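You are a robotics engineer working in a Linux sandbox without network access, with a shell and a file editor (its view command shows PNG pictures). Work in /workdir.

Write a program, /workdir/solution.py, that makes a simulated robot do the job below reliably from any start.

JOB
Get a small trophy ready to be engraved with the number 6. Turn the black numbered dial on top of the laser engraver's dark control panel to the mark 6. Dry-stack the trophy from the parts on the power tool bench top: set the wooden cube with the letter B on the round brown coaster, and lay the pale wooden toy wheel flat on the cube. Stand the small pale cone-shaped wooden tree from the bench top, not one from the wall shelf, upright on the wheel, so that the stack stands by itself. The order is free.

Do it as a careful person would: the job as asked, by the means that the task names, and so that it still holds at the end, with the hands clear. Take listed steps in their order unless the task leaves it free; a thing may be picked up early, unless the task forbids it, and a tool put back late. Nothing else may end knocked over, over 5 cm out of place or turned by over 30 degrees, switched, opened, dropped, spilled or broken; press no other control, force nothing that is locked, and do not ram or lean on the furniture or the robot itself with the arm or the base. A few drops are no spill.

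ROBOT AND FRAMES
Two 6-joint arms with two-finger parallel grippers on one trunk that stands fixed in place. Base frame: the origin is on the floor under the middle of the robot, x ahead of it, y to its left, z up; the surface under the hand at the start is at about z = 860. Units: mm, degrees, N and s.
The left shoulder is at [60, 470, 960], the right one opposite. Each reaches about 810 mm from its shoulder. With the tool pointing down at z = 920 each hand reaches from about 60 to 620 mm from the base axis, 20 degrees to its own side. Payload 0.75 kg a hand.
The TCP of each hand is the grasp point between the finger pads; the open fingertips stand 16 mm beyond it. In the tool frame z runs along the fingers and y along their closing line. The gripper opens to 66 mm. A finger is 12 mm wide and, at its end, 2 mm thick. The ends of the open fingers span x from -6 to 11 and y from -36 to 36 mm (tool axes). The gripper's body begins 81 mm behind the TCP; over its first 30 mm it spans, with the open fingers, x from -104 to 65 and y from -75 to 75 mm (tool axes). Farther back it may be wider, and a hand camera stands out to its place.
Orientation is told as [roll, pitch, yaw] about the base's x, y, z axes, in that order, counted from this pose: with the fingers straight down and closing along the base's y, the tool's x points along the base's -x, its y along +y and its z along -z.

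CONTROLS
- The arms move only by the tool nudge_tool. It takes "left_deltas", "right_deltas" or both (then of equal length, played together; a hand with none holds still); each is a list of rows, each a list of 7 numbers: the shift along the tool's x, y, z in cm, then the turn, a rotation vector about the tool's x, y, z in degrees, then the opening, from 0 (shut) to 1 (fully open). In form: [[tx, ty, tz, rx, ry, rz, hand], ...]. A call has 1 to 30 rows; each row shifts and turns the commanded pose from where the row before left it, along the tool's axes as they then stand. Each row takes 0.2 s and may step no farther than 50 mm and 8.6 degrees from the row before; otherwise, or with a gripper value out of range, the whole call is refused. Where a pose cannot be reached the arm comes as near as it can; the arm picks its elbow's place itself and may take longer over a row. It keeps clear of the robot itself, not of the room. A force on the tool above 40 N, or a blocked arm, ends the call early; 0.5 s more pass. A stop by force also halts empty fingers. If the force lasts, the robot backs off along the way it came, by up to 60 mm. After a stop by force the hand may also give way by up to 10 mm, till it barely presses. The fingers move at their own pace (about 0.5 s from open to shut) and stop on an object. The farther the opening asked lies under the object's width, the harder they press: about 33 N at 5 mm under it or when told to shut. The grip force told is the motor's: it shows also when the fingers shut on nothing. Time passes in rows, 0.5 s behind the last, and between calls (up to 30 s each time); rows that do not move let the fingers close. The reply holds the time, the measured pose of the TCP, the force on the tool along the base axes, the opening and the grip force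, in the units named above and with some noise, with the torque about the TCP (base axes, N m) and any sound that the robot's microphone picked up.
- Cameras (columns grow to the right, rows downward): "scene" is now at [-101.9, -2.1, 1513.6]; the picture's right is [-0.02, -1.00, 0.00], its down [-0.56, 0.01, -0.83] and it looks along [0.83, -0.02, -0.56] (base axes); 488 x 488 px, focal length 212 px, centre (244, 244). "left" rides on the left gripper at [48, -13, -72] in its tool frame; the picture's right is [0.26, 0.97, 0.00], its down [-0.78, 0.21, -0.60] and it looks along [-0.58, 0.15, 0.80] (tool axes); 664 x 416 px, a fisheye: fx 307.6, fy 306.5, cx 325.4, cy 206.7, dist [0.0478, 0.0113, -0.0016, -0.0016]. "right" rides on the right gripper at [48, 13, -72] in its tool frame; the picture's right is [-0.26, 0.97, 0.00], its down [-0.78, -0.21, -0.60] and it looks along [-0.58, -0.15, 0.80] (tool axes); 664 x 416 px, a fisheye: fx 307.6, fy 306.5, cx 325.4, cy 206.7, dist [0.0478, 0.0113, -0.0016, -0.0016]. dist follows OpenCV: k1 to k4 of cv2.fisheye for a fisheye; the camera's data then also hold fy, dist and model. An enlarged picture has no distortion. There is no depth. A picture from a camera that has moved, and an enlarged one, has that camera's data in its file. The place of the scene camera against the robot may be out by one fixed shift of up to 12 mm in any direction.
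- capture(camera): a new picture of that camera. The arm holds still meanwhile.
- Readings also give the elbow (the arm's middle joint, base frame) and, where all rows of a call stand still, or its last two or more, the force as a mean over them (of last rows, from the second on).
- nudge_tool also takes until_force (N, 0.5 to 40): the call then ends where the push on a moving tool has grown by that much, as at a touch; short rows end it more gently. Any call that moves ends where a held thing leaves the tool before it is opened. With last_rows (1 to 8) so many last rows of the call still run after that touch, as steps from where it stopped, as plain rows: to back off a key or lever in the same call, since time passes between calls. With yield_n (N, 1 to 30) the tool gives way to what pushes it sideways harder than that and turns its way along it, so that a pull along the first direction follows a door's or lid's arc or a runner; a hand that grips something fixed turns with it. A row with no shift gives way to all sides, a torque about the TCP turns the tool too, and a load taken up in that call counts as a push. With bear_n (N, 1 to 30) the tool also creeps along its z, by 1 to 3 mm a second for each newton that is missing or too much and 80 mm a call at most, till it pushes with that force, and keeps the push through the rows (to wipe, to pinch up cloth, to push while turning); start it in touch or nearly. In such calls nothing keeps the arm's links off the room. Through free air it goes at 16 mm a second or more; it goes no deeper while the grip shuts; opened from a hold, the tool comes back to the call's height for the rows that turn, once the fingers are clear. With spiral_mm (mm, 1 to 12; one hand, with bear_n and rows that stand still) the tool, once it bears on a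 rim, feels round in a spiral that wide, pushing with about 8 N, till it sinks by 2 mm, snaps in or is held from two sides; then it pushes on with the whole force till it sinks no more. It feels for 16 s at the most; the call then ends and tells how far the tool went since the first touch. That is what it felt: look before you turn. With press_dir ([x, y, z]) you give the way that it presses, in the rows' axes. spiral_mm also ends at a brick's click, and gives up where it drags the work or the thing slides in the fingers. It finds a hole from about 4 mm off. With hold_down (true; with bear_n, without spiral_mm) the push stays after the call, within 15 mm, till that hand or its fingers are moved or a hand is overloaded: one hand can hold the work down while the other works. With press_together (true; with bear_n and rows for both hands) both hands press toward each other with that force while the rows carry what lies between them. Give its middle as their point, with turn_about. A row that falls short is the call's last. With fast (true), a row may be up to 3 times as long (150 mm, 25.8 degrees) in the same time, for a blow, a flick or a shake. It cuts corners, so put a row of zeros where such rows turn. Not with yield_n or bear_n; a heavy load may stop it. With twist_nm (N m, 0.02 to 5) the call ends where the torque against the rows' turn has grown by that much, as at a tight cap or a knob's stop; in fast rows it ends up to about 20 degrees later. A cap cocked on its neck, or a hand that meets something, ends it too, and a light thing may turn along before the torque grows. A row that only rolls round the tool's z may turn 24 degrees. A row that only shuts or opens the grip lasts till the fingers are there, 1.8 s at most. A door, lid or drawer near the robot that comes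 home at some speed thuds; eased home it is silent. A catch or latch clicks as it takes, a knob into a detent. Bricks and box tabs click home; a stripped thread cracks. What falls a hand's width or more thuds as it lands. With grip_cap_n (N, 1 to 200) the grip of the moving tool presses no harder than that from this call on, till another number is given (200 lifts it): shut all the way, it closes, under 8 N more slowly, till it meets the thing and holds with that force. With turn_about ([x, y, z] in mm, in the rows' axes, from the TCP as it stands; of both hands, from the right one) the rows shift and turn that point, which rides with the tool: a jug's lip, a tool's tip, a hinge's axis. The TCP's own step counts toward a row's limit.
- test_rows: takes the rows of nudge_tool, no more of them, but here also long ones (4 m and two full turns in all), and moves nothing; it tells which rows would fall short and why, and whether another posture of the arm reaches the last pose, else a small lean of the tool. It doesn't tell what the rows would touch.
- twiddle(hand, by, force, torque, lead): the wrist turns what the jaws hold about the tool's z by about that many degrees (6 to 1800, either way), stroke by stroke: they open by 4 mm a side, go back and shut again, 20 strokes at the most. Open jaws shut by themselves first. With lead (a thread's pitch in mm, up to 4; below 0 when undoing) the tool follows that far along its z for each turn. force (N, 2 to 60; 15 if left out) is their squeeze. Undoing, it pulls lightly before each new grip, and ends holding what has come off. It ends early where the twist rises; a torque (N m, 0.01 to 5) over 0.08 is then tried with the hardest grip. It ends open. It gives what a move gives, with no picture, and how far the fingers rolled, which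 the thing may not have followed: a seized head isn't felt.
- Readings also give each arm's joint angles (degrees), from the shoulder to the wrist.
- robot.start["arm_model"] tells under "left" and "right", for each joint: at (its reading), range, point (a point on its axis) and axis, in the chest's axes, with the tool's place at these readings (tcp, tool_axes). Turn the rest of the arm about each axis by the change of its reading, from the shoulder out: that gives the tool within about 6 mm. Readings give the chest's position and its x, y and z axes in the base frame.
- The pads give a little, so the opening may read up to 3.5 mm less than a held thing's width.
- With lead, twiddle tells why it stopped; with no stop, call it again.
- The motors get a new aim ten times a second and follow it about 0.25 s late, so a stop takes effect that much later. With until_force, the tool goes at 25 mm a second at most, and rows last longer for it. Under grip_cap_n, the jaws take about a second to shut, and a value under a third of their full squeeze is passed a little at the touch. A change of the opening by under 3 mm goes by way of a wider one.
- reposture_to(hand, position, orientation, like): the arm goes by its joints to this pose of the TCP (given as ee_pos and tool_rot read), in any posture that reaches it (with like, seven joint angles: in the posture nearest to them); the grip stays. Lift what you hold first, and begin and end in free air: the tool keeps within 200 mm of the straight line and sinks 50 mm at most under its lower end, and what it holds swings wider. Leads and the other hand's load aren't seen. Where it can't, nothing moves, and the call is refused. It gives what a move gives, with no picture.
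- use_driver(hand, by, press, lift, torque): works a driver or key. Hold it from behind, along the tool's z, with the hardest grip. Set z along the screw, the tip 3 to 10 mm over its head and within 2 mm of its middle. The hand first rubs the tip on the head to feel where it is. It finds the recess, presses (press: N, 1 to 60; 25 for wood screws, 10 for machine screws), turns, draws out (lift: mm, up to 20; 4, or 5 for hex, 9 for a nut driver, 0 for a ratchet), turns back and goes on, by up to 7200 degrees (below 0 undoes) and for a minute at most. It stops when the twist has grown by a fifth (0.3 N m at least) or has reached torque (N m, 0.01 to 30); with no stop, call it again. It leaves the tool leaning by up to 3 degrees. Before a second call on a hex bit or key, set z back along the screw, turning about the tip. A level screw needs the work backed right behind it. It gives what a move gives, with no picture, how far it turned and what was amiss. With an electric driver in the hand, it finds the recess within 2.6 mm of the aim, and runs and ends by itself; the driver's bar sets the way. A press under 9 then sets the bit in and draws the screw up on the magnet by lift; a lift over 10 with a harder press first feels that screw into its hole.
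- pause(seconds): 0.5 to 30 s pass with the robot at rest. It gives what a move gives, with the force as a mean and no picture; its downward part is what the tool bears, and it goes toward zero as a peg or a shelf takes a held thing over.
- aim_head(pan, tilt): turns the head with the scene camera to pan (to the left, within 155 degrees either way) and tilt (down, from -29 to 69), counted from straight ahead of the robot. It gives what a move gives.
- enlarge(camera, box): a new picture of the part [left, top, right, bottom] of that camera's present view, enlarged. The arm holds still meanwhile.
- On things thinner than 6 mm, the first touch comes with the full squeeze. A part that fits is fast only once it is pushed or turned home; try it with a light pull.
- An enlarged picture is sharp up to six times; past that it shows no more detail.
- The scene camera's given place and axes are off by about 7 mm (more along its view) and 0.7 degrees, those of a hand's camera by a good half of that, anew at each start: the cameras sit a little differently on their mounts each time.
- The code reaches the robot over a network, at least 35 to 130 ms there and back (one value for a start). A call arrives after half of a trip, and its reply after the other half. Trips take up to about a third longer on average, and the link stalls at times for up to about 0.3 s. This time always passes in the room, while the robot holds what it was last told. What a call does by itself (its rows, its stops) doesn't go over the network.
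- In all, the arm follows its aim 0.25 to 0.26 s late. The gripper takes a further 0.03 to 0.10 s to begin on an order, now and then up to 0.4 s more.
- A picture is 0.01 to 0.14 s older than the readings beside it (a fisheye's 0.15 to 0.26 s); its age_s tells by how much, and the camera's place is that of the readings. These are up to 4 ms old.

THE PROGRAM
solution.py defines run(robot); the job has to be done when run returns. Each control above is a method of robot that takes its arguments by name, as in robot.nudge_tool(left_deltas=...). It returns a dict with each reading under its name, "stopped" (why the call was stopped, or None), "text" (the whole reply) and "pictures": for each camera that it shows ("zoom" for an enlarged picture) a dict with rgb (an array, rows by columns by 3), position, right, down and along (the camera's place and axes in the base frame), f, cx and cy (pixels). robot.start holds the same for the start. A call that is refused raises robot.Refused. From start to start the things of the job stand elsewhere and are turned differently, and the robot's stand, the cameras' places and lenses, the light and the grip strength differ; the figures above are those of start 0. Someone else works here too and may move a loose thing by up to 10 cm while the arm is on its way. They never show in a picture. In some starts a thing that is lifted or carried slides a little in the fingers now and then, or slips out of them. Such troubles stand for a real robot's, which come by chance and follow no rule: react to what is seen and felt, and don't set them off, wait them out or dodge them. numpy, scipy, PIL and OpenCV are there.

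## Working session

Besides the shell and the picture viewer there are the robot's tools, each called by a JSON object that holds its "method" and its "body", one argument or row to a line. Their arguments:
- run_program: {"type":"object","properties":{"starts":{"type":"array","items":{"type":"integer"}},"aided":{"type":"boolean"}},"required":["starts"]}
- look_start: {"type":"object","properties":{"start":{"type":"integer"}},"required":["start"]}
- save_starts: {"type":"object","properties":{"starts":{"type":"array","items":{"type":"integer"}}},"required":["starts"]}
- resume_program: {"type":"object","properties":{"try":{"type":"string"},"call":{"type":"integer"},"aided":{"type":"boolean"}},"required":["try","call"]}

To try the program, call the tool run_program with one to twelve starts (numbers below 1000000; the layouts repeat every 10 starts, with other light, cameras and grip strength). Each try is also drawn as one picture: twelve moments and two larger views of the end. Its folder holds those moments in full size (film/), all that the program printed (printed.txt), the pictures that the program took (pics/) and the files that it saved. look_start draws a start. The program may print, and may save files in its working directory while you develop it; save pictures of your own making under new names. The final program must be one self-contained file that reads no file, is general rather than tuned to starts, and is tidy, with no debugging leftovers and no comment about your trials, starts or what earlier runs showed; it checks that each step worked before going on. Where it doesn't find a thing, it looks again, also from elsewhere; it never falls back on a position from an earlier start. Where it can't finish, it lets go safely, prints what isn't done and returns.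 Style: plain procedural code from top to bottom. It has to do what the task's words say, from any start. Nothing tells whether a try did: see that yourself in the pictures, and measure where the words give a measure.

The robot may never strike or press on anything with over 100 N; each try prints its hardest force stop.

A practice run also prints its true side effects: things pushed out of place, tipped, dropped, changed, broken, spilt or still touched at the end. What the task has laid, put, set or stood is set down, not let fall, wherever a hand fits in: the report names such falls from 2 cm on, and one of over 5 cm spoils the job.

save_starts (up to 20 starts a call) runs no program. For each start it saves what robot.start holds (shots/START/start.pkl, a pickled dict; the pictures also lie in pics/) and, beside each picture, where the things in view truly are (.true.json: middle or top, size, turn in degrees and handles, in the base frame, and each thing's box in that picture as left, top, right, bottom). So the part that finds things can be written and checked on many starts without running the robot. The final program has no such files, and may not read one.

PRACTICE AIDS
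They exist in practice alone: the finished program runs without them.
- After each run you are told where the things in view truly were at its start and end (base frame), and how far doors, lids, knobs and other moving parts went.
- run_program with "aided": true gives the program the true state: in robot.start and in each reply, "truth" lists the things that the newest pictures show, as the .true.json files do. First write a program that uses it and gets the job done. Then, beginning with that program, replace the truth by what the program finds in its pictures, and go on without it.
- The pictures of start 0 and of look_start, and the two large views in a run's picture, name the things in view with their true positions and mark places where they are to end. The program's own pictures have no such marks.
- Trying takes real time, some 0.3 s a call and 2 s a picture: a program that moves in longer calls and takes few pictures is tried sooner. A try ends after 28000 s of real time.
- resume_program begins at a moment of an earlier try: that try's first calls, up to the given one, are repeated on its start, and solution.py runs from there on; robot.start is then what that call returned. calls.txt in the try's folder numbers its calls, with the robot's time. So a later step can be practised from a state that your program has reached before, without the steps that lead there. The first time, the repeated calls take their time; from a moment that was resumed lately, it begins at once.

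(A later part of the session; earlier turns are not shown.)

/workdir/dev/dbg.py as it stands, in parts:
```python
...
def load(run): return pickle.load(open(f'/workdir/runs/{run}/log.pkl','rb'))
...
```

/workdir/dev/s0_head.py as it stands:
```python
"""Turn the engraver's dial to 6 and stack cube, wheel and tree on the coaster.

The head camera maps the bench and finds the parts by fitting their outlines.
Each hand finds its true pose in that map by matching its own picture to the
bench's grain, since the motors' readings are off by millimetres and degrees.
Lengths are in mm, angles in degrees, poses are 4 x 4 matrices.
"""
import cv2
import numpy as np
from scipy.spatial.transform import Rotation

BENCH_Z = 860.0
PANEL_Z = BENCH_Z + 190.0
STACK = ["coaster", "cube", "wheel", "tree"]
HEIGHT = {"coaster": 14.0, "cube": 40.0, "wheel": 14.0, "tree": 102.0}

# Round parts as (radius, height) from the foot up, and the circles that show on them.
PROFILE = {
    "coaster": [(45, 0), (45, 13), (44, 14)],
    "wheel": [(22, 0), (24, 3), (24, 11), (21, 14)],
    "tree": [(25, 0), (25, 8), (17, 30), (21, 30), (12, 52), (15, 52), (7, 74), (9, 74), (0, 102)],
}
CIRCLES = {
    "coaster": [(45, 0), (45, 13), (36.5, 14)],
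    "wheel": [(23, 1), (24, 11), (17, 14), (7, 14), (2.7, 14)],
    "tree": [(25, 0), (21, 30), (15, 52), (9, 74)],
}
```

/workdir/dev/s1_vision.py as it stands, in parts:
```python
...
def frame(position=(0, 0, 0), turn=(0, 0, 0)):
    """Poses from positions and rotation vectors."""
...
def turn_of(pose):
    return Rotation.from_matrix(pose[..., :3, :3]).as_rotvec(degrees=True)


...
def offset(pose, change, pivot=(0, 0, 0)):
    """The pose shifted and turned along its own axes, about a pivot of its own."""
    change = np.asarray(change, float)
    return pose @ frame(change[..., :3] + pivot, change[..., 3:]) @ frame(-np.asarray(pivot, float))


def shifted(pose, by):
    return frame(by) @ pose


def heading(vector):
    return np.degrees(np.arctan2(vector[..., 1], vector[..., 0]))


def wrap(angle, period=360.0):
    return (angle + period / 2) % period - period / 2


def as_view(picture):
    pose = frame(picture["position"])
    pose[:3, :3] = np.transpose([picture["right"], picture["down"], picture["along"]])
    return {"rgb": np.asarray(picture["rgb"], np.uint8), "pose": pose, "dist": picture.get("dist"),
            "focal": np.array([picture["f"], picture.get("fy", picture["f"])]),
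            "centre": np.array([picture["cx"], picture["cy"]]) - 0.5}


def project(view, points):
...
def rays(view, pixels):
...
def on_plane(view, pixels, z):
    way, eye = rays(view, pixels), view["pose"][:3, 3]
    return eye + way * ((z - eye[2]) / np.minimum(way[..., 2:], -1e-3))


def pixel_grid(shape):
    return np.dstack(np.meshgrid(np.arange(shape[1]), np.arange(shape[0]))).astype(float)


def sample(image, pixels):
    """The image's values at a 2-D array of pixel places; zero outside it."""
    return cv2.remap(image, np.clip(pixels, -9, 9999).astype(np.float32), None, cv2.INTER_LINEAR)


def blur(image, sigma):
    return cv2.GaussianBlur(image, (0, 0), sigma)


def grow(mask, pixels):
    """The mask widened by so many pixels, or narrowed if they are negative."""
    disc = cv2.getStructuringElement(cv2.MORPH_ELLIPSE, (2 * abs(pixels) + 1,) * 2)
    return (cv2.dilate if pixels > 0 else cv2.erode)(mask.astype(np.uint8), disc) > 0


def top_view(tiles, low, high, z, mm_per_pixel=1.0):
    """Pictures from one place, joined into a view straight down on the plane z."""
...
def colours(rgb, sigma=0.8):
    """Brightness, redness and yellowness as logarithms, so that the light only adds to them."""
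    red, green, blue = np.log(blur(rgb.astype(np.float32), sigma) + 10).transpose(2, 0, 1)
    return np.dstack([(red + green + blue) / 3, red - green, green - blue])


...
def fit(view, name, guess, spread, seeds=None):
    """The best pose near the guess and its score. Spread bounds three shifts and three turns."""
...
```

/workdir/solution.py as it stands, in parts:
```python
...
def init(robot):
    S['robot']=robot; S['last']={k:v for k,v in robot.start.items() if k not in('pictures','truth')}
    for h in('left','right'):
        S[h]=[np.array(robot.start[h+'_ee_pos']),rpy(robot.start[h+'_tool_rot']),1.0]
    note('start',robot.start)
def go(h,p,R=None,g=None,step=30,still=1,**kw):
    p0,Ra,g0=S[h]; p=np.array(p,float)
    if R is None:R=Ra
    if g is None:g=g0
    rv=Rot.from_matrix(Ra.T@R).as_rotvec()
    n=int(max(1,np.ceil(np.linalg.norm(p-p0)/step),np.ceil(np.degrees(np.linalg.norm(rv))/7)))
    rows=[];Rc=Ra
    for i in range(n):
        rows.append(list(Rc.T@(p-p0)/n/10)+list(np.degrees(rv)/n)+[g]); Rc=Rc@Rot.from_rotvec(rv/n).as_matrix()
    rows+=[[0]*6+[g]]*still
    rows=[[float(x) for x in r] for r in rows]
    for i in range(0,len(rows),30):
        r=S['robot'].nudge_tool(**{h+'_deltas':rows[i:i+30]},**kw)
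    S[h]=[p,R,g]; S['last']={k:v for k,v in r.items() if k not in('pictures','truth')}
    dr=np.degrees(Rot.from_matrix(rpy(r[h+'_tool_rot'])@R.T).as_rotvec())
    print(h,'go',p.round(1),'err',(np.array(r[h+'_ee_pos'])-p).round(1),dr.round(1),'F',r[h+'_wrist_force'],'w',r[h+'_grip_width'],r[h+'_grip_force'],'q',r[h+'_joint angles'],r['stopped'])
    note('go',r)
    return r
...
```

```bash
cd /workdir/dev; cat >> s0_head.py <<'EOF'

# The arm: link lengths, and how far each joint trails its aim when it last went down or up in angle.
UPPER_ARM, FOREARM, HAND = 305.9, 300.0, 199.7
JOINT_LAG = np.array([[0.12, 2.3, 0.25, 0.15, 0.2, 0.2], [-0.12, 0.3, -0.5, -0.15, -0.1, -0.2]])
OPEN_WIDTH = 66.0

# One open finger in the tool frame: its outline as the hand camera sees it, and its hull.
FINGER_EDGE = [(-13.3, 35.8, -20), (-1.4, 32.6, 15.4), (8.5, 32.9, 15.8), (14.8, 46.2, -15)]
FINGER_HULL = [(-2, 32.5, 16), (9, 32.5, 16), (9, 35, 16), (-2, 35, 16), (21, 57, -38), (21, 37, -38),
               (-23, 37, -50), (31, 39, -52), (31, 60, -52), (-28, 60, -55), (22, 39, -75), (-28, 39, -75)]
EOF
cat > s2_arm.py <<'EOF'


# ---------------------------------------------------------------- the arms

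def read_pose(reply, name):
    pose = frame(reply[name + "_ee_pos"])
    turn = Rotation.from_euler("xyz", reply[name + "_tool_rot"], degrees=True)
    pose[:3, :3] = turn.as_matrix() @ np.diag([-1.0, 1.0, -1.0])
    return pose


def leaning(position, azimuth, tilt):
    """Tool poses whose fingers close along a level line and lean by tilt toward the azimuth."""
    level = frame(position, np.multiply.outer(azimuth, (0, 0, 1)))
    return level @ frame(turn=np.multiply.outer(180 - np.asarray(tilt), (0, 1, 0)))


def lean_of(pose):
    azimuth = heading(pose[..., :3, 1]) - 90
    local = frame(turn=np.multiply.outer(-azimuth, (0, 0, 1))) @ pose
    return wrap(azimuth), np.degrees(np.arctan2(local[..., 0, 2], -local[..., 2, 2]))


def to_true(arm, pose):
    true = arm["twist"] @ pose
    true[..., :3, 3] = pose[..., :3, 3] + arm["shift"]
    return true


def to_read(arm, pose):
    read = arm["twist"].T @ pose
    read[..., :3, 3] = pose[..., :3, 3] - arm["shift"]
    return read


def tool_pose(arm):
    return to_true(arm, arm["read"])


def joints(arm, read):
    """Swing, lift, elbow bend, forearm roll, wrist bend and tool roll for poses as they read."""
    x, y, z = np.moveaxis(read[..., :3, 3] - HAND * read[..., :3, 2] - arm["shoulder"], -1, 0)
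    cos = (x * x + y * y + z * z - UPPER_ARM ** 2 - FOREARM ** 2) / (2 * UPPER_ARM * FOREARM)
    bend = np.arccos(np.clip(cos, -1, 1))
    lift = np.arctan2(np.hypot(x, y), z) - np.arctan2(FOREARM * np.sin(bend), UPPER_ARM + FOREARM * np.cos(bend))
    swing, lift, bend = np.degrees([np.arctan2(y, x), lift, bend])
    rest = np.swapaxes(leaning((0, 0, 0), swing, 180 - lift - bend), -1, -2) @ read
    wrist = np.degrees([np.arctan2(rest[..., 1, 2], rest[..., 0, 2]), np.arccos(np.clip(rest[..., 2, 2], -1, 1)),
                        np.arctan2(rest[..., 2, 1], -rest[..., 2, 0])])
    return np.stack([swing, lift, bend, *wrist], axis=-1)


def pose_from_joints(arm, angles):
    pose = frame(arm["shoulder"])
    for angle, axis, link in zip(angles, [2, 1, 1, 2, 1, 2], [0, 0, UPPER_ARM, FOREARM, 0, HAND]):
        pose = pose @ frame((0, 0, link), angle * np.eye(3)[axis])
    return pose


def joint_room(angles):
    """Degrees left before the nearest joint limit, the stretched elbow or the straight wrist."""
    low, high = np.array([-170, -60, 6, -170, 8, -170]), np.array([170, 80, 150, 170, 124, 170])
    return np.minimum(angles - low, high - angles).min(-1)


def new_arm(start, name):
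    read = read_pose(start, name)
    shoulder = np.add(start["arm_model"][name]["point"][1], start["chest position"])
    return {"name": name, "shoulder": shoulder, "home": read, "read": read, "aim": read, "opening": 1.0,
            "width": start[name + "_grip_width"], "lag": JOINT_LAG.copy(), "rising": np.zeros(6, int),
            "shift": np.zeros(3), "twist": np.eye(4), "part": None, "held": None,
            "camera": np.linalg.inv(read) @ as_view(start["pictures"][name])["pose"]}


def take_reading(arm, reply):
    arm["read"] = read_pose(reply, arm["name"])
    arm["width"] = reply[arm["name"] + "_grip_width"]


def lag_now(arm):
    return arm["lag"][arm["rising"], range(6)]


def reset_aim(robot, arm):
    """Make the arm's aim known: order the pose at which it already stands."""
    aim = pose_from_joints(arm, joints(arm, arm["read"]) - lag_now(arm))
    turn = Rotation.from_matrix(aim[:3, :3] @ np.diag([-1.0, 1.0, -1.0])).as_euler("xyz", degrees=True)
    try:
        reply = robot.reposture_to(hand=arm["name"], position=aim[:3, 3].tolist(), orientation=turn.tolist(),
                                   like=arm["joints"])
        take_reading(arm, reply)
    except robot.Refused:
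        pass
    arm["aim"] = aim


def send_rows(robot, arm, rows):
    """Play rows, and tell whether all of them ran."""
    for first in range(0, len(rows), 30):
        reply = robot.nudge_tool(**{arm["name"] + "_deltas": np.array(rows[first:first + 30], float).tolist()})
        take_reading(arm, reply)
        arm["joints"] = reply[arm["name"] + "_joint angles"]
        if reply["stopped"]:
            print(f"The {arm['name']} arm was stopped: {reply['stopped']}")
            reset_aim(robot, arm)
            return False
    return True


def between(start, end, step=20.0, turn_step=4.0):
    """Poses along the straight way from start to end, the end included."""
    turn = turn_of(np.linalg.inv(start) @ end)
    way = end[:3, 3] - start[:3, 3]
    count = int(max(np.linalg.norm(way) / step, np.linalg.norm(turn) / turn_step)) + 1
    share = np.arange(1, count + 1)[:, None] / count
    return shifted(start @ frame(turn=share * turn), share * way)


def follow(robot, arm, poses, touching=False):
    """Go through true poses, aiming each joint ahead by the lag that its friction causes."""
    rows, before = [], joints(arm, arm["read"])
    for angles in joints(arm, to_read(arm, poses)):
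        moves = abs(angles - before) > 0.04
        arm["rising"] = np.where(moves, angles > before, arm["rising"])
        before = np.where(moves, angles, before)
        for aim in between(arm["aim"], pose_from_joints(arm, angles - lag_now(arm)), 48, 8.4):
            step = np.linalg.inv(arm["aim"]) @ aim
            rows.append([*step[:3, 3] / 10, *turn_of(step), arm["opening"]])
            arm["aim"] = aim
    if not send_rows(robot, arm, rows + [[0] * 6 + [arm["opening"]]]):
        return False
    if not touching:
        lag = joints(arm, arm["read"]) - joints(arm, arm["aim"])
        usual = JOINT_LAG[arm["rising"], range(6)]
        arm["lag"][arm["rising"], range(6)] = np.clip(lag, usual - 2.5, usual + 2.5)
    return True


def settle(robot, arm, goal, within=1.0):
    """Go slowly to a true pose and correct until the readings agree."""
    for _ in range(5):
        miss = np.linalg.inv(goal) @ tool_pose(arm)
        if np.linalg.norm(miss[:3, 3]) < within and np.linalg.norm(turn_of(miss)) < within:
            break
        if not follow(robot, arm, between(tool_pose(arm), goal, 6, 2)):
            return False
    return np.linalg.norm((tool_pose(arm) - goal)[:3, 3]) < within + 3


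def set_opening(robot, arm, width, rows=4):
    """Move the fingers by degrees to a width; 0 shuts them with full force."""
    openings = np.linspace(arm["width"], width, rows + 1)[1:].clip(0, OPEN_WIDTH) / OPEN_WIDTH
    arm["opening"] = openings[-1]
    return send_rows(robot, arm, [[0] * 6 + [opening] for opening in [*openings, openings[-1]]])


# ---------------------------------------------------------------- the hand cameras

def hand_view(robot, arm, ground=None):
    """A picture from the hand, with the fingers masked and, given a map, the hand's true pose renewed."""
    view = as_view(robot.capture(camera=arm["name"])["pictures"][arm["name"]])
    view["pose"] = arm["camera"]
    hull = np.add(FINGER_HULL, (0, (arm["width"] - OPEN_WIDTH) / 2, 0))
    hull = np.vstack([hull * share + hull[:, None] * (1 - share) for share in (0.2, 0.5)]).reshape(-1, 3)
    mask = np.zeros(view["rgb"].shape[:2], np.uint8)
    for side in (-1, 1):
        points = np.vstack([hull, np.add(FINGER_HULL, (0, (arm["width"] - OPEN_WIDTH) / 2, 0))]) * (1, side, 1)
        cv2.fillConvexPoly(mask, cv2.convexHull(project(view, points).astype(np.int32)), 1)
    view["hidden"] = grow(mask, 4)
    view["located"] = ground is not None and locate_hand(arm, view, ground)
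    view["pose"] = tool_pose(arm) @ arm["camera"]
    return view


def calibrate_camera(arm, picture):
    """Find where the camera sits on the hand from where the open fingertips show."""
    view = dict(as_view(picture), pose=arm["camera"])
    pose, score = fit(view, "fingers", np.eye(4), [12, 12, 14, 0, 0, 0])
    pose, score = fit(view, "fingers", pose, [4, 4, 8, 0, 0, 0])
    if score > 0.4:
        arm["camera"] = np.linalg.inv(pose) @ arm["camera"]
    return score > 0.4


def grain(rgb, mask):
    """Fine detail of the brightness within the mask."""
    level, weight = colours(rgb, 1.1)[..., 0], mask.astype(np.float32)
    return (level - blur(level * weight, 6) / (blur(weight, 6) + 1e-4)) * weight


def match_patches(expected, known, seen, reach, half=20):
    """Middles of patches of the expected picture, and where they show in the seen one."""
    seen = cv2.copyMakeBorder(seen, reach, reach, reach, reach, cv2.BORDER_CONSTANT)
    pairs = []
    for v in range(half, expected.shape[0] - half, 14):
        for u in range(half, expected.shape[1] - half, 14):
            patch = np.s_[v - half:v + half + 1, u - half:u + half + 1]
            if known[patch].mean() < 0.9:
                continue
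            window = seen[v - half:v + half + 2 * reach + 1, u - half:u + half + 2 * reach + 1]
            scores = cv2.matchTemplate(window + np.float32(1e-4) * (np.indices(window.shape).sum(0) % 2 > 0),
                                       expected[patch], cv2.TM_CCOEFF_NORMED)
            _, best, _, (du, dv) = cv2.minMaxLoc(scores)
            if best > 0.55 and 0 < du < 2 * reach and 0 < dv < 2 * reach:
                pairs.append((u, v, u + du - reach, v + dv - reach))
    return np.array(pairs, float).reshape(-1, 4)


def agreed_change(slopes, misses, tolerance):
    """The pose change on which most matches agree, and which those are."""
    prior = np.diag(1 / np.array([15, 15, 15, 4, 4, 4.0]) ** 2)
    normal, pull = np.einsum("nij,nik->njk", slopes, slopes), np.einsum("nij,ni->nj", slopes, misses)
    picks = np.random.default_rng(0).integers(len(misses), size=(500, 4))
    changes = np.linalg.solve(normal[picks].sum(1) + prior, pull[picks].sum(1)[..., None])[..., 0]
    errors = np.linalg.norm(np.einsum("nij,kj->kni", slopes, changes) - misses, axis=-1)
    error = errors[np.minimum(errors, tolerance).sum(1).argmin()]
    for _ in range(6):
        weight = 1 / (1 + (2 * error / tolerance) ** 2) ** 2
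        change = np.linalg.solve(np.tensordot(weight, normal, 1) + prior, weight @ pull)
        error = np.linalg.norm(slopes @ change - misses, axis=-1)
    return change, error < tolerance


def locate_hand(arm, view, ground):
    """Renew the arm's error by matching its picture to a top view of a flat surface."""
    pixels = pixel_grid(view["rgb"].shape)
    clear = ~view["hidden"] & grow(blur(view["rgb"].max(-1), 2) > 12, -4)
    seen, pose = grain(view["rgb"], clear), tool_pose(arm)
    for reach, tolerance in [(55, 6), (16, 3), (6, 2)]:
        view["pose"] = pose @ arm["camera"]
        points = on_plane(view, pixels, ground["z"])
        spots = project(ground, points)
        known = (sample(ground["flat"].astype(np.float32), spots) > 0.99) & (rays(view, pixels)[..., 2] < -0.22)
        pairs = match_patches(grain(sample(ground["rgb"], spots), known), known & clear, seen, reach)
        if len(pairs) < 12:
            return False
        points = on_plane(view, pairs[:, :2], ground["z"])
        nudged = [project(dict(view, pose=offset(pose, change) @ arm["camera"]), points) for change in np.eye(6) / 10]
        slopes = (np.stack(nudged, -1) - pairs[:, :2, None]) * 10
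        change, agree = agreed_change(slopes, pairs[:, 2:] - pairs[:, :2], tolerance)
        pose = offset(pose, change)
    doubt = np.sqrt(np.diag(np.linalg.pinv(np.einsum("nij,nik->jk", slopes[agree], slopes[agree]))))
    shift, twist = (pose - arm["read"])[:3, 3], frame(turn=turn_of(pose @ np.linalg.inv(arm["read"])))
    if agree.sum() < 20 or doubt.max() > 1 or np.linalg.norm(shift) > 50 or np.linalg.norm(turn_of(twist)) > 11:
        return False
    arm["shift"], arm["twist"] = shift, twist
    return True
EOF
cat > logger.py <<'EOF'


# ======== development logging (not part of the final program)
import pickle as _pickle, time as _time
_LOG = []
class _Spy:
    def __init__(s, robot): s.r = robot; s.start = robot.start; s.Refused = robot.Refused; s.last = None; s.n = 0
    def __getattr__(s, name):
        def call(**kw):
            r = getattr(s.r, name)(**kw); s.n += 1
            e = {k: v for k, v in r.items() if k != 'text'}
            if 'clock' in r: s.last = {k: v for k, v in e.items() if k not in ('pictures', 'truth')}
            e.update(tag=name, kw=kw, n=s.n, read=s.last); _LOG.append(e)
            return r
        return call
def _mark(tag, **kw): _LOG.append(dict(tag=tag, **kw))
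_run = run
def run(robot):
    np.set_printoptions(precision=1, suppress=True, linewidth=170)
    _LOG.append(dict(robot.start, tag='start', read=robot.start))
    try: _run(_Spy(robot))
    finally:
        for e in _LOG:
            for p in e.get('pictures', {}).values():
                p = p
        _pickle.dump(_LOG, open('log.pkl', 'wb'))
EOF
cat > e4.py <<'EOF'

def run(robot):
    tr={t['name']:t for t in robot.start['truth']}
    robot.aim_head(pan=0,tilt=42)
    sv=as_view(robot.capture(camera='scene')['pictures']['scene'])
    def zoom(X,h):
        u=project(sv,np.array(X,float)).astype(int); return as_view(robot.enlarge(camera='scene',box=[int(u[0]-h),int(u[1]-h),int(u[0]+h),int(u[1]+h)])['pictures']['zoom'])
    tiles=[zoom([480,y,860],55) for y in(-250,100)]
    G=top_view(tiles,(230,-450),(820,400),860.); c=colours(G['rgb'],1.5); ok=(c[...,0]>4.4)&(c[...,2]>.1)&(c[...,1]<.25)
    med=np.median(c[ok],0); G['flat']=grow(grow((abs(c[...,1]-med[1])<.07)&(abs(c[...,2]-med[2])<.14)&(c[...,0]>4.2),3),-8)
    arm=new_arm(robot.start,'right'); arm['joints']=robot.start['right_joint angles']
    print('cal',calibrate_camera(arm,robot.start['pictures']['right']),arm['camera'][:3,3])
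    reset_aim(robot,arm); print('reset',(arm['read']-arm['home'])[:3,3])
    def rep(goal,t=''):
        m=tool_pose(arm); print(t,'miss',(m-goal)[:3,3],turn_of(m@np.linalg.inv(goal)),'lag',lag_now(arm),arm['rising'])
    def go(goal,**k): follow(robot,arm,between(tool_pose(arm),goal),**k); rep(goal)
    def look():
        t=_time.time(); v=hand_view(robot,arm,G); print('look',v['located'],arm['shift'],turn_of(arm['twist']),round(_time.time()-t,1)); return v
    def big(v,X,h=130):
        u=project(v,np.array(X,float)).astype(int); u=np.clip(u,h,[664-h,416-h]); robot.enlarge(camera='right',box=[int(u[0]-h),int(u[1]-h),int(u[0]+h),int(u[1]+h)]); _mark('big',shift=arm['shift'],twist=arm['twist'],camera=arm['camera'],rd=arm['read'])
    for name,key,h,tilt in [('tree','turned tree',45,35),('wheel','toy wheel',16,25),('cube','letter block',24,35)]:
        t=tr[key]; g=frame([*t['centre'][:2],860],[0,0,t['yaw']]); P,sc=fit(zoom(t['centre'],30),name,g,[25,25,0,0,0,0]); p=P[:3,3]
        az=heading(p-arm['shoulder'])
        if name=='cube': az=az+wrap(t['yaw']-az,90)
        grasp=leaning(p+[0,0,h],az,tilt); pre=offset(grasp,[0,0,-60,0,0,0])
        go(shifted(pre,[0,0,80])); look(); go(pre); v=look(); big(v,p+[0,0,HEIGHT[name]/2],150 if name=='tree' else 100); _mark('obj',name=name,pose=P)
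        Q,sc=fit(v,name,P,[8,8,4,0,0,0]); print(name,'seen',(Q-P)[:3,3],sc)
        print(settle(robot,arm,grasp)); rep(grasp,'grasp'); v=look()
        set_opening(robot,arm,0,6); print('width',arm['width']); look()
        go(shifted(grasp,[0,0,50])); v=look(); zoom(p+[0,0,70],30); print('width',arm['width'])
        settle(robot,arm,shifted(grasp,[0,0,4])); rep(grasp,'above')
        for k in range(4): follow(robot,arm,shifted(grasp,[0,0,-3*k])[None],touching=True); rep(grasp,'down %d'%k); print(robot.last['right_wrist_force'])
        set_opening(robot,arm,66,4); go(pre); go(shifted(pre,[0,0,80]))
    # a stop by force, to see what becomes of the aim
    top=leaning([340,-120,930],50,10); go(shifted(top,[0,0,70])); go(top)
    r=robot.nudge_tool(right_deltas=[[0,0,.5,0,0,0,1]]*20,until_force=12); take_reading(arm,r); print(r['stopped'],r['right_ee_pos'],r['right_wrist_force'])
    r=robot.nudge_tool(right_deltas=[[0,0,0,0,0,0,1]]*3); take_reading(arm,r); print(r['stopped'],r['right_ee_pos'],r['right_wrist_force']); arm['joints']=r['right_joint angles']
    reset_aim(robot,arm); print(arm['read'][:3,3]); go(top); go(shifted(top,[0,0,70])); go(top)
EOF
cat s0_head.py s1_vision.py s2_arm.py e4.py logger.py > ../solution.py
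cat > t4.py <<'EOF'
for f in ['s0_head.py','s1_vision.py','s2_arm.py','dbg.py']: exec(open('/workdir/dev/'+f).read())
X=pickle.load(open('mounts.pkl','rb')); k=0; out=[]
for s in range(20):
    d=pickle.load(open(f'/workdir/shots/{s}/start.pkl','rb'))
    for h in('left','right'):
        a=new_arm(d,h); c=a['camera'].copy(); v=dict(as_view(d['pictures'][h]),pose=c); ok=calibrate_camera(a,d['pictures'][h])
        ref=frame(X[k,:3])@c@frame(turn=X[k,3:]); k+=1
        tip=np.array([3,0,15,1.]); err=(ref@np.linalg.inv(a['camera'])@tip-tip)[:3]
        out.append([*err,fit(dict(v,pose=a['camera']),'fingers',np.eye(4),[1,1,1,0,0,0])[1],ok])
        q=joints(a,a['read']); assert np.allclose(pose_from_joints(a,q),a['read'],atol=1e-6)
out=np.array(out); print(np.abs(out).max(0),out.min(0),out.std(0),out.mean(0)); print(q,d['right_joint angles'],lean_of(leaning([0,0,0],50,30)))
EOF
python3 t4.py
```

```text
[ 3.69  2.73 11.24  0.82  1.  ] [ -0.3   -2.73 -11.24   0.55   1.  ] [0.59 0.51 1.67 0.07 0.  ] [ 0.28 -0.1  -1.47  0.72  1.  ]
[ -0.01  -7.98  79.59   0.11 108.79   0.12] [0.0, -19.2, 0.0, 90.8, 0.1, 108.9, 0.1] (np.float64(50.0), np.float64(29.999999999999993))
```

{"method": "run_program", "body": {
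  "starts": [1],
  "aided": true
}}

```text
start 1: the program ran to its end; ended at 122 s after 94 calls; force stops 1, the hardest at 40 N; side effects: none; picture: runs/006_start1/film.png
truly, at the start (base frame, mm): laser engraver numeral dial middle [560.0, 180.0, 1064.0], turned to 90.0 degrees (shut 0.0, open 270.0); letter block middle [309.0, 55.0, 880.0], turned -25.0 degrees; coaster middle [458.0, -7.0, 867.0], turned -18.0 degrees; toy wheel middle [350.0, -50.0, 867.0], turned 90.0 degrees; turned tree middle [380.0, -170.0, 911.0], turned 90.0 degrees; laser engraver lid middle [546.0, 450.0, 1041.0], turned to -0.0 degrees (shut 0.0, open 92.0); battery pack release button middle [385.0, -345.0, 882.0], turned to -0.0 degrees (shut 0.0, open 12.0); battery pack middle [468.0, -530.0, 897.0], turned -139.0 degrees; battery pack middle [440.0, -350.0, 886.0], turned -95.0 degrees; laser engraver mode dial middle [386.0, 180.0, 960.0], turned to -0.0 degrees (shut 0.0, open 90.0); cordless drill trigger middle [588.0, -563.0, 897.0], slid to -0.0 (shut 0.0, open 8.0); cordless drill middle [580.0, -560.0, 897.0], turned -83.0 degrees
truly, at the end (base frame, mm): laser engraver numeral dial middle [560.0, 180.0, 1064.0], turned to 90.0 degrees (shut 0.0, open 270.0); letter block middle [379.0, -2.0, 880.0], turned -27.0 degrees; coaster middle [458.0, -7.0, 867.0], turned -18.0 degrees; toy wheel middle [351.0, -49.0, 867.0], turned 93.0 degrees; turned tree middle [390.0, -176.0, 911.0], turned 97.0 degrees; battery pack middle [440.0, -350.0, 886.0], turned -95.0 degrees; laser engraver lid middle [546.0, 450.0, 1041.0], turned to -0.0 degrees (shut 0.0, open 92.0); laser engraver mode dial middle [386.0, 180.0, 960.0], turned to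 -0.0 degrees (shut 0.0, open 90.0); laser engraver stop button middle [450.0, 160.0, 1054.0], slid to -0.0 (shut 0.0, open 4.0); battery charger middle [690.0, -180.0, 888.0], turned -90.0 degrees; power tool bench second upper drawer middle [475.0, 150.0, 732.0], slid to 0.0 (shut 0.0, open 336.0); power tool bench third upper drawer middle [475.0, -450.0, 732.0], slid to 0.0 (shut 0.0, open 336.0); battery pack middle [468.0, -530.0, 897.0], turned -139.0 degrees; power tool bench second centre drawer middle [475.0, 150.0, 607.0], slid to 0.0 (shut 0.0, open 336.0)
truly, parts that move: laser engraver numeral dial turns from 0 (shut) to 270 (open) degrees: 90 at the start, 90 to 90 on the way, 90 at the end; laser engraver lid turns from 0 (shut) to 92 (open) degrees: -0 at the start, -0 to -0 on the way, -0 at the end; battery pack release button turns from 0 (shut) to 12 (open) degrees: -0 at the start, -0 to -0 on the way, -0 at the end; laser engraver mode dial turns from 0 (shut) to 90 (open) degrees: -0 at the start, -0 to -0 on the way, -0 at the end; cordless drill trigger slides from 0 (shut) to 8 (open) mm: -0 at the start, -0 to -0 on the way, -0 at the end; laser engraver start button slides from 0 (shut) to 4 (open) mm: -0 at the start, -0 to -0 on the way, -0 at the end; laser engraver stop button slides from 0 (shut) to 4 (open) mm: -0 at the start, -0 to -0 on the way, -0 at the end; power tool bench third upper drawer slides from 0 (shut) to 336 (open) mm: 0 at the start, 0 to 0 on the way, 0 at the end
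 miss [1.8 2.1 3.7] [ 0.9 -0.5 -0. ] lag [ 0.1 -1.2  0.1 -0.1 -0.2  0.1] [0 1 1 1 0 0]
[-5.8, -4.6, 24.6]
down 3 miss [1.8 2.2 3.7] [ 0.8 -0.6  0.2] lag [-0.2 -1.2  0.1 -0.1 -0.2  0.2] [1 1 1 0 0 1]
[-9.0, -12.8, 26.5]
 miss [-1.9  0.3 -1.1] [0.2 0.1 0.1] lag [ 0.3  2.   0.5  0.1 -0.6 -0. ] [0 0 1 0 1 0]
 miss [ 0.4 -4.5 -5.2] [-0.7  0.4  0. ] lag [-0.2  2.   1.4  0.3 -0.6 -0.3] [0 0 0 0 1 1]
 miss [  0.1   1.2 -11.3] [-1.4  0.4 -0.3] lag [-0.   0.2  1.1 -0.2  0.3  0.3] [1 1 0 0 0 1]
look True [-8.2  1.3  3.3] [ 0.8 -1.6  2. ] 2.7
 miss [0.1 4.2 3.4] [ 0.4  0.  -0.2] lag [ 0.   0.4 -0.6 -0.2  0.7  0.5] [0 1 1 1 0 0]
look True [-7.9  1.7  3.4] [ 0.9 -1.7  2. ] 2.7
cube seen [2.6 0.9 0.4] 0.04239159180420234
True
grasp miss [ 0.1  0.2 -0.4] [ 0.  -0.   0.3] lag [-0.   0.2  1.   0.4  0.2 -0.4] [0 1 0 1 0 0]
look True [-8.5  1.7  2.9] [ 0.3 -1.4  1.3] 2.4
width 0.0
look True [-7.2  1.7  2.3] [ 2.1 -1.9  2.4] 2.9
 miss [ 0.7 -3.6 -6.2] [-1.1  0.2  0.1] lag [-0.2  2.4  1.3 -0.2 -0.1  0.1] [1 0 0 0 1 1]
look True [-7.6  1.7  2.5] [ 1.1 -1.6  2.1] 2.4
width 0.0
above miss [-0.5  0.5  4.4] [-0.3 -0.1 -0.1] lag [-0.1  0.3 -0.2 -0.2  0.7  0.3] [1 1 1 1 0 0]
down 0 miss [-0.8  1.6  0.7] [0.3 0.1 0.1] lag [-0.   0.3 -0.2 -0.2  0.7  0.3] [0 1 1 1 0 0]
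[1.9, 4.6, 6.4]
down 1 miss [-1.1  0.9 -2.3] [ 0.3  0.1 -0. ] lag [-0.   0.3 -0.2 -0.2  0.7  0.1] [0 1 1 0 0 1]
[1.1, 4.7, 6.3]
down 2 miss [-0.9  1.1 -4.5] [ 0.4  0.1 -0. ] lag [-0.   0.3 -0.2 -0.2  0.7  0.1] [0 1 1 0 0 1]
[0.7, 0.7, 9.5]
down 3 miss [-0.7  1.4 -4.5] [ 0.6 -0.   0. ] lag [-0.   0.3 -0.2 -0.2  0.7  0.1] [0 1 1 0 0 1]
[-0.7, 2.4, 11.8]
 miss [ 0.3 -1.3 -2.1] [0.  0.2 0.1] lag [-0.3  2.4  0.1  0.4 -0.4 -0.6] [1 0 1 0 1 1]
 miss [-0.1  0.2  0.2] [-0.   0.2  0. ] lag [-0.3  2.4  1.1  0.6 -0.2 -0.7] [1 0 0 0 1 1]
 miss [ 1.2 -0.1  1.7] [-0.2 -0.6  0.3] lag [ 0.1  0.2  0.9  0.1 -0.2  0.2] [0 1 0 0 1 0]
 miss [1.6 2.4 0.8] [ 0.8  0.  -0.8] lag [-0.   0.3 -0.1  0.3  0.2 -0.2] [0 1 1 1 0 1]
stopped in row 11 (right hand): the force on the tool changed by as much as was asked; the commanded pose now lies on the row's line, as far along as the tool got [357.0, -112.1, 892.9] [0.0, 0.8, 2.2]
None [356.8, -112.0, 893.0] [-0.5, 0.9, 0.9]
[ 357.5 -112.2  893. ]
 miss [0.3 1.9 2.4] [ 0.2 -0.1 -0. ] lag [-0.2  2.5  0.4  0.   0.1  0.3] [1 0 0 0 1 0]
 miss [-0.9 -0.  -0.8] [ 0.1 -0.1  0.3] lag [ 0.   2.2  0.9  0.1 -0.3  0.1] [0 0 0 0 1 0]
 miss [0.5 0.8 1.4] [ 0.2 -0.1 -0.1] lag [ 0.1  0.2 -0.3  0.1  0.3 -0. ] [0 1 1 0 0 1]
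```

```bash
cd /workdir; ls; ls dev runs; cat dev/s0_head.py
```

```text
dev
mont.py
pics
runs
shots
solution.py
start0
dev:
an0.py
an1.py
an2.py
an3.py
an4.py
base0.py
dbg.py
e1.py
e2.py
e3.py
e4.py
logger.py
mounts.pkl
s0_head.py
s1_vision.py
s2_arm.py
t1.py
t2.py
t3.py
t4.py

runs:
002_start0
003_start2
004_start1
004_start6
005_start0
005_start11
005_start12
005_start13
005_start14
005_start15
005_start16
005_start17
005_start18
005_start19
005_start2
005_start7
006_start1
"""Turn the engraver's dial to 6 and stack cube, wheel and tree on the coaster.

The head camera maps the bench and finds the parts by fitting their outlines.
Each hand finds its true pose in that map by matching its own picture to the
bench's grain, since the motors' readings are off by millimetres and degrees.
Lengths are in mm, angles in degrees, poses are 4 x 4 matrices.
"""
import cv2
import numpy as np
from scipy.spatial.transform import Rotation

BENCH_Z = 860.0
PANEL_Z = BENCH_Z + 190.0
STACK = ["coaster", "cube", "wheel", "tree"]
HEIGHT = {"coaster": 14.0, "cube": 40.0, "wheel": 14.0, "tree": 102.0}

# Round parts as (radius, height) from the foot up, and the circles that show on them.
PROFILE = {
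    "coaster": [(45, 0), (45, 13), (44, 14)],
    "wheel": [(22, 0), (24, 3), (24, 11), (21, 14)],
    "tree": [(25, 0), (25, 8), (17, 30), (21, 30), (12, 52), (15, 52), (7, 74), (9, 74), (0, 102)],
}
CIRCLES = {
    "coaster": [(45, 0), (45, 13), (36.5, 14)],
    "wheel": [(23, 1), (24, 11), (17, 14), (7, 14), (2.7, 14)],
    "tree": [(25, 0), (21, 30), (15, 52), (9, 74)],
}

# The arm: link lengths, and how far each joint trails its aim when it last went down or up in angle.
UPPER_ARM, FOREARM, HAND = 305.9, 300.0, 199.7
JOINT_LAG = np.array([[0.12, 2.3, 0.25, 0.15, 0.2, 0.2], [-0.12, 0.3, -0.5, -0.15, -0.1, -0.2]])
OPEN_WIDTH = 66.0

# One open finger in the tool frame: its outline as the hand camera sees it, and its hull.
FINGER_EDGE = [(-13.3, 35.8, -20), (-1.4, 32.6, 15.4), (8.5, 32.9, 15.8), (14.8, 46.2, -15)]
FINGER_HULL = [(-2, 32.5, 16), (9, 32.5, 16), (9, 35, 16), (-2, 35, 16), (21, 57, -38), (21, 37, -38),
               (-23, 37, -50), (31, 39, -52), (31, 60, -52), (-28, 60, -55), (22, 39, -75), (-28, 39, -75)]
```

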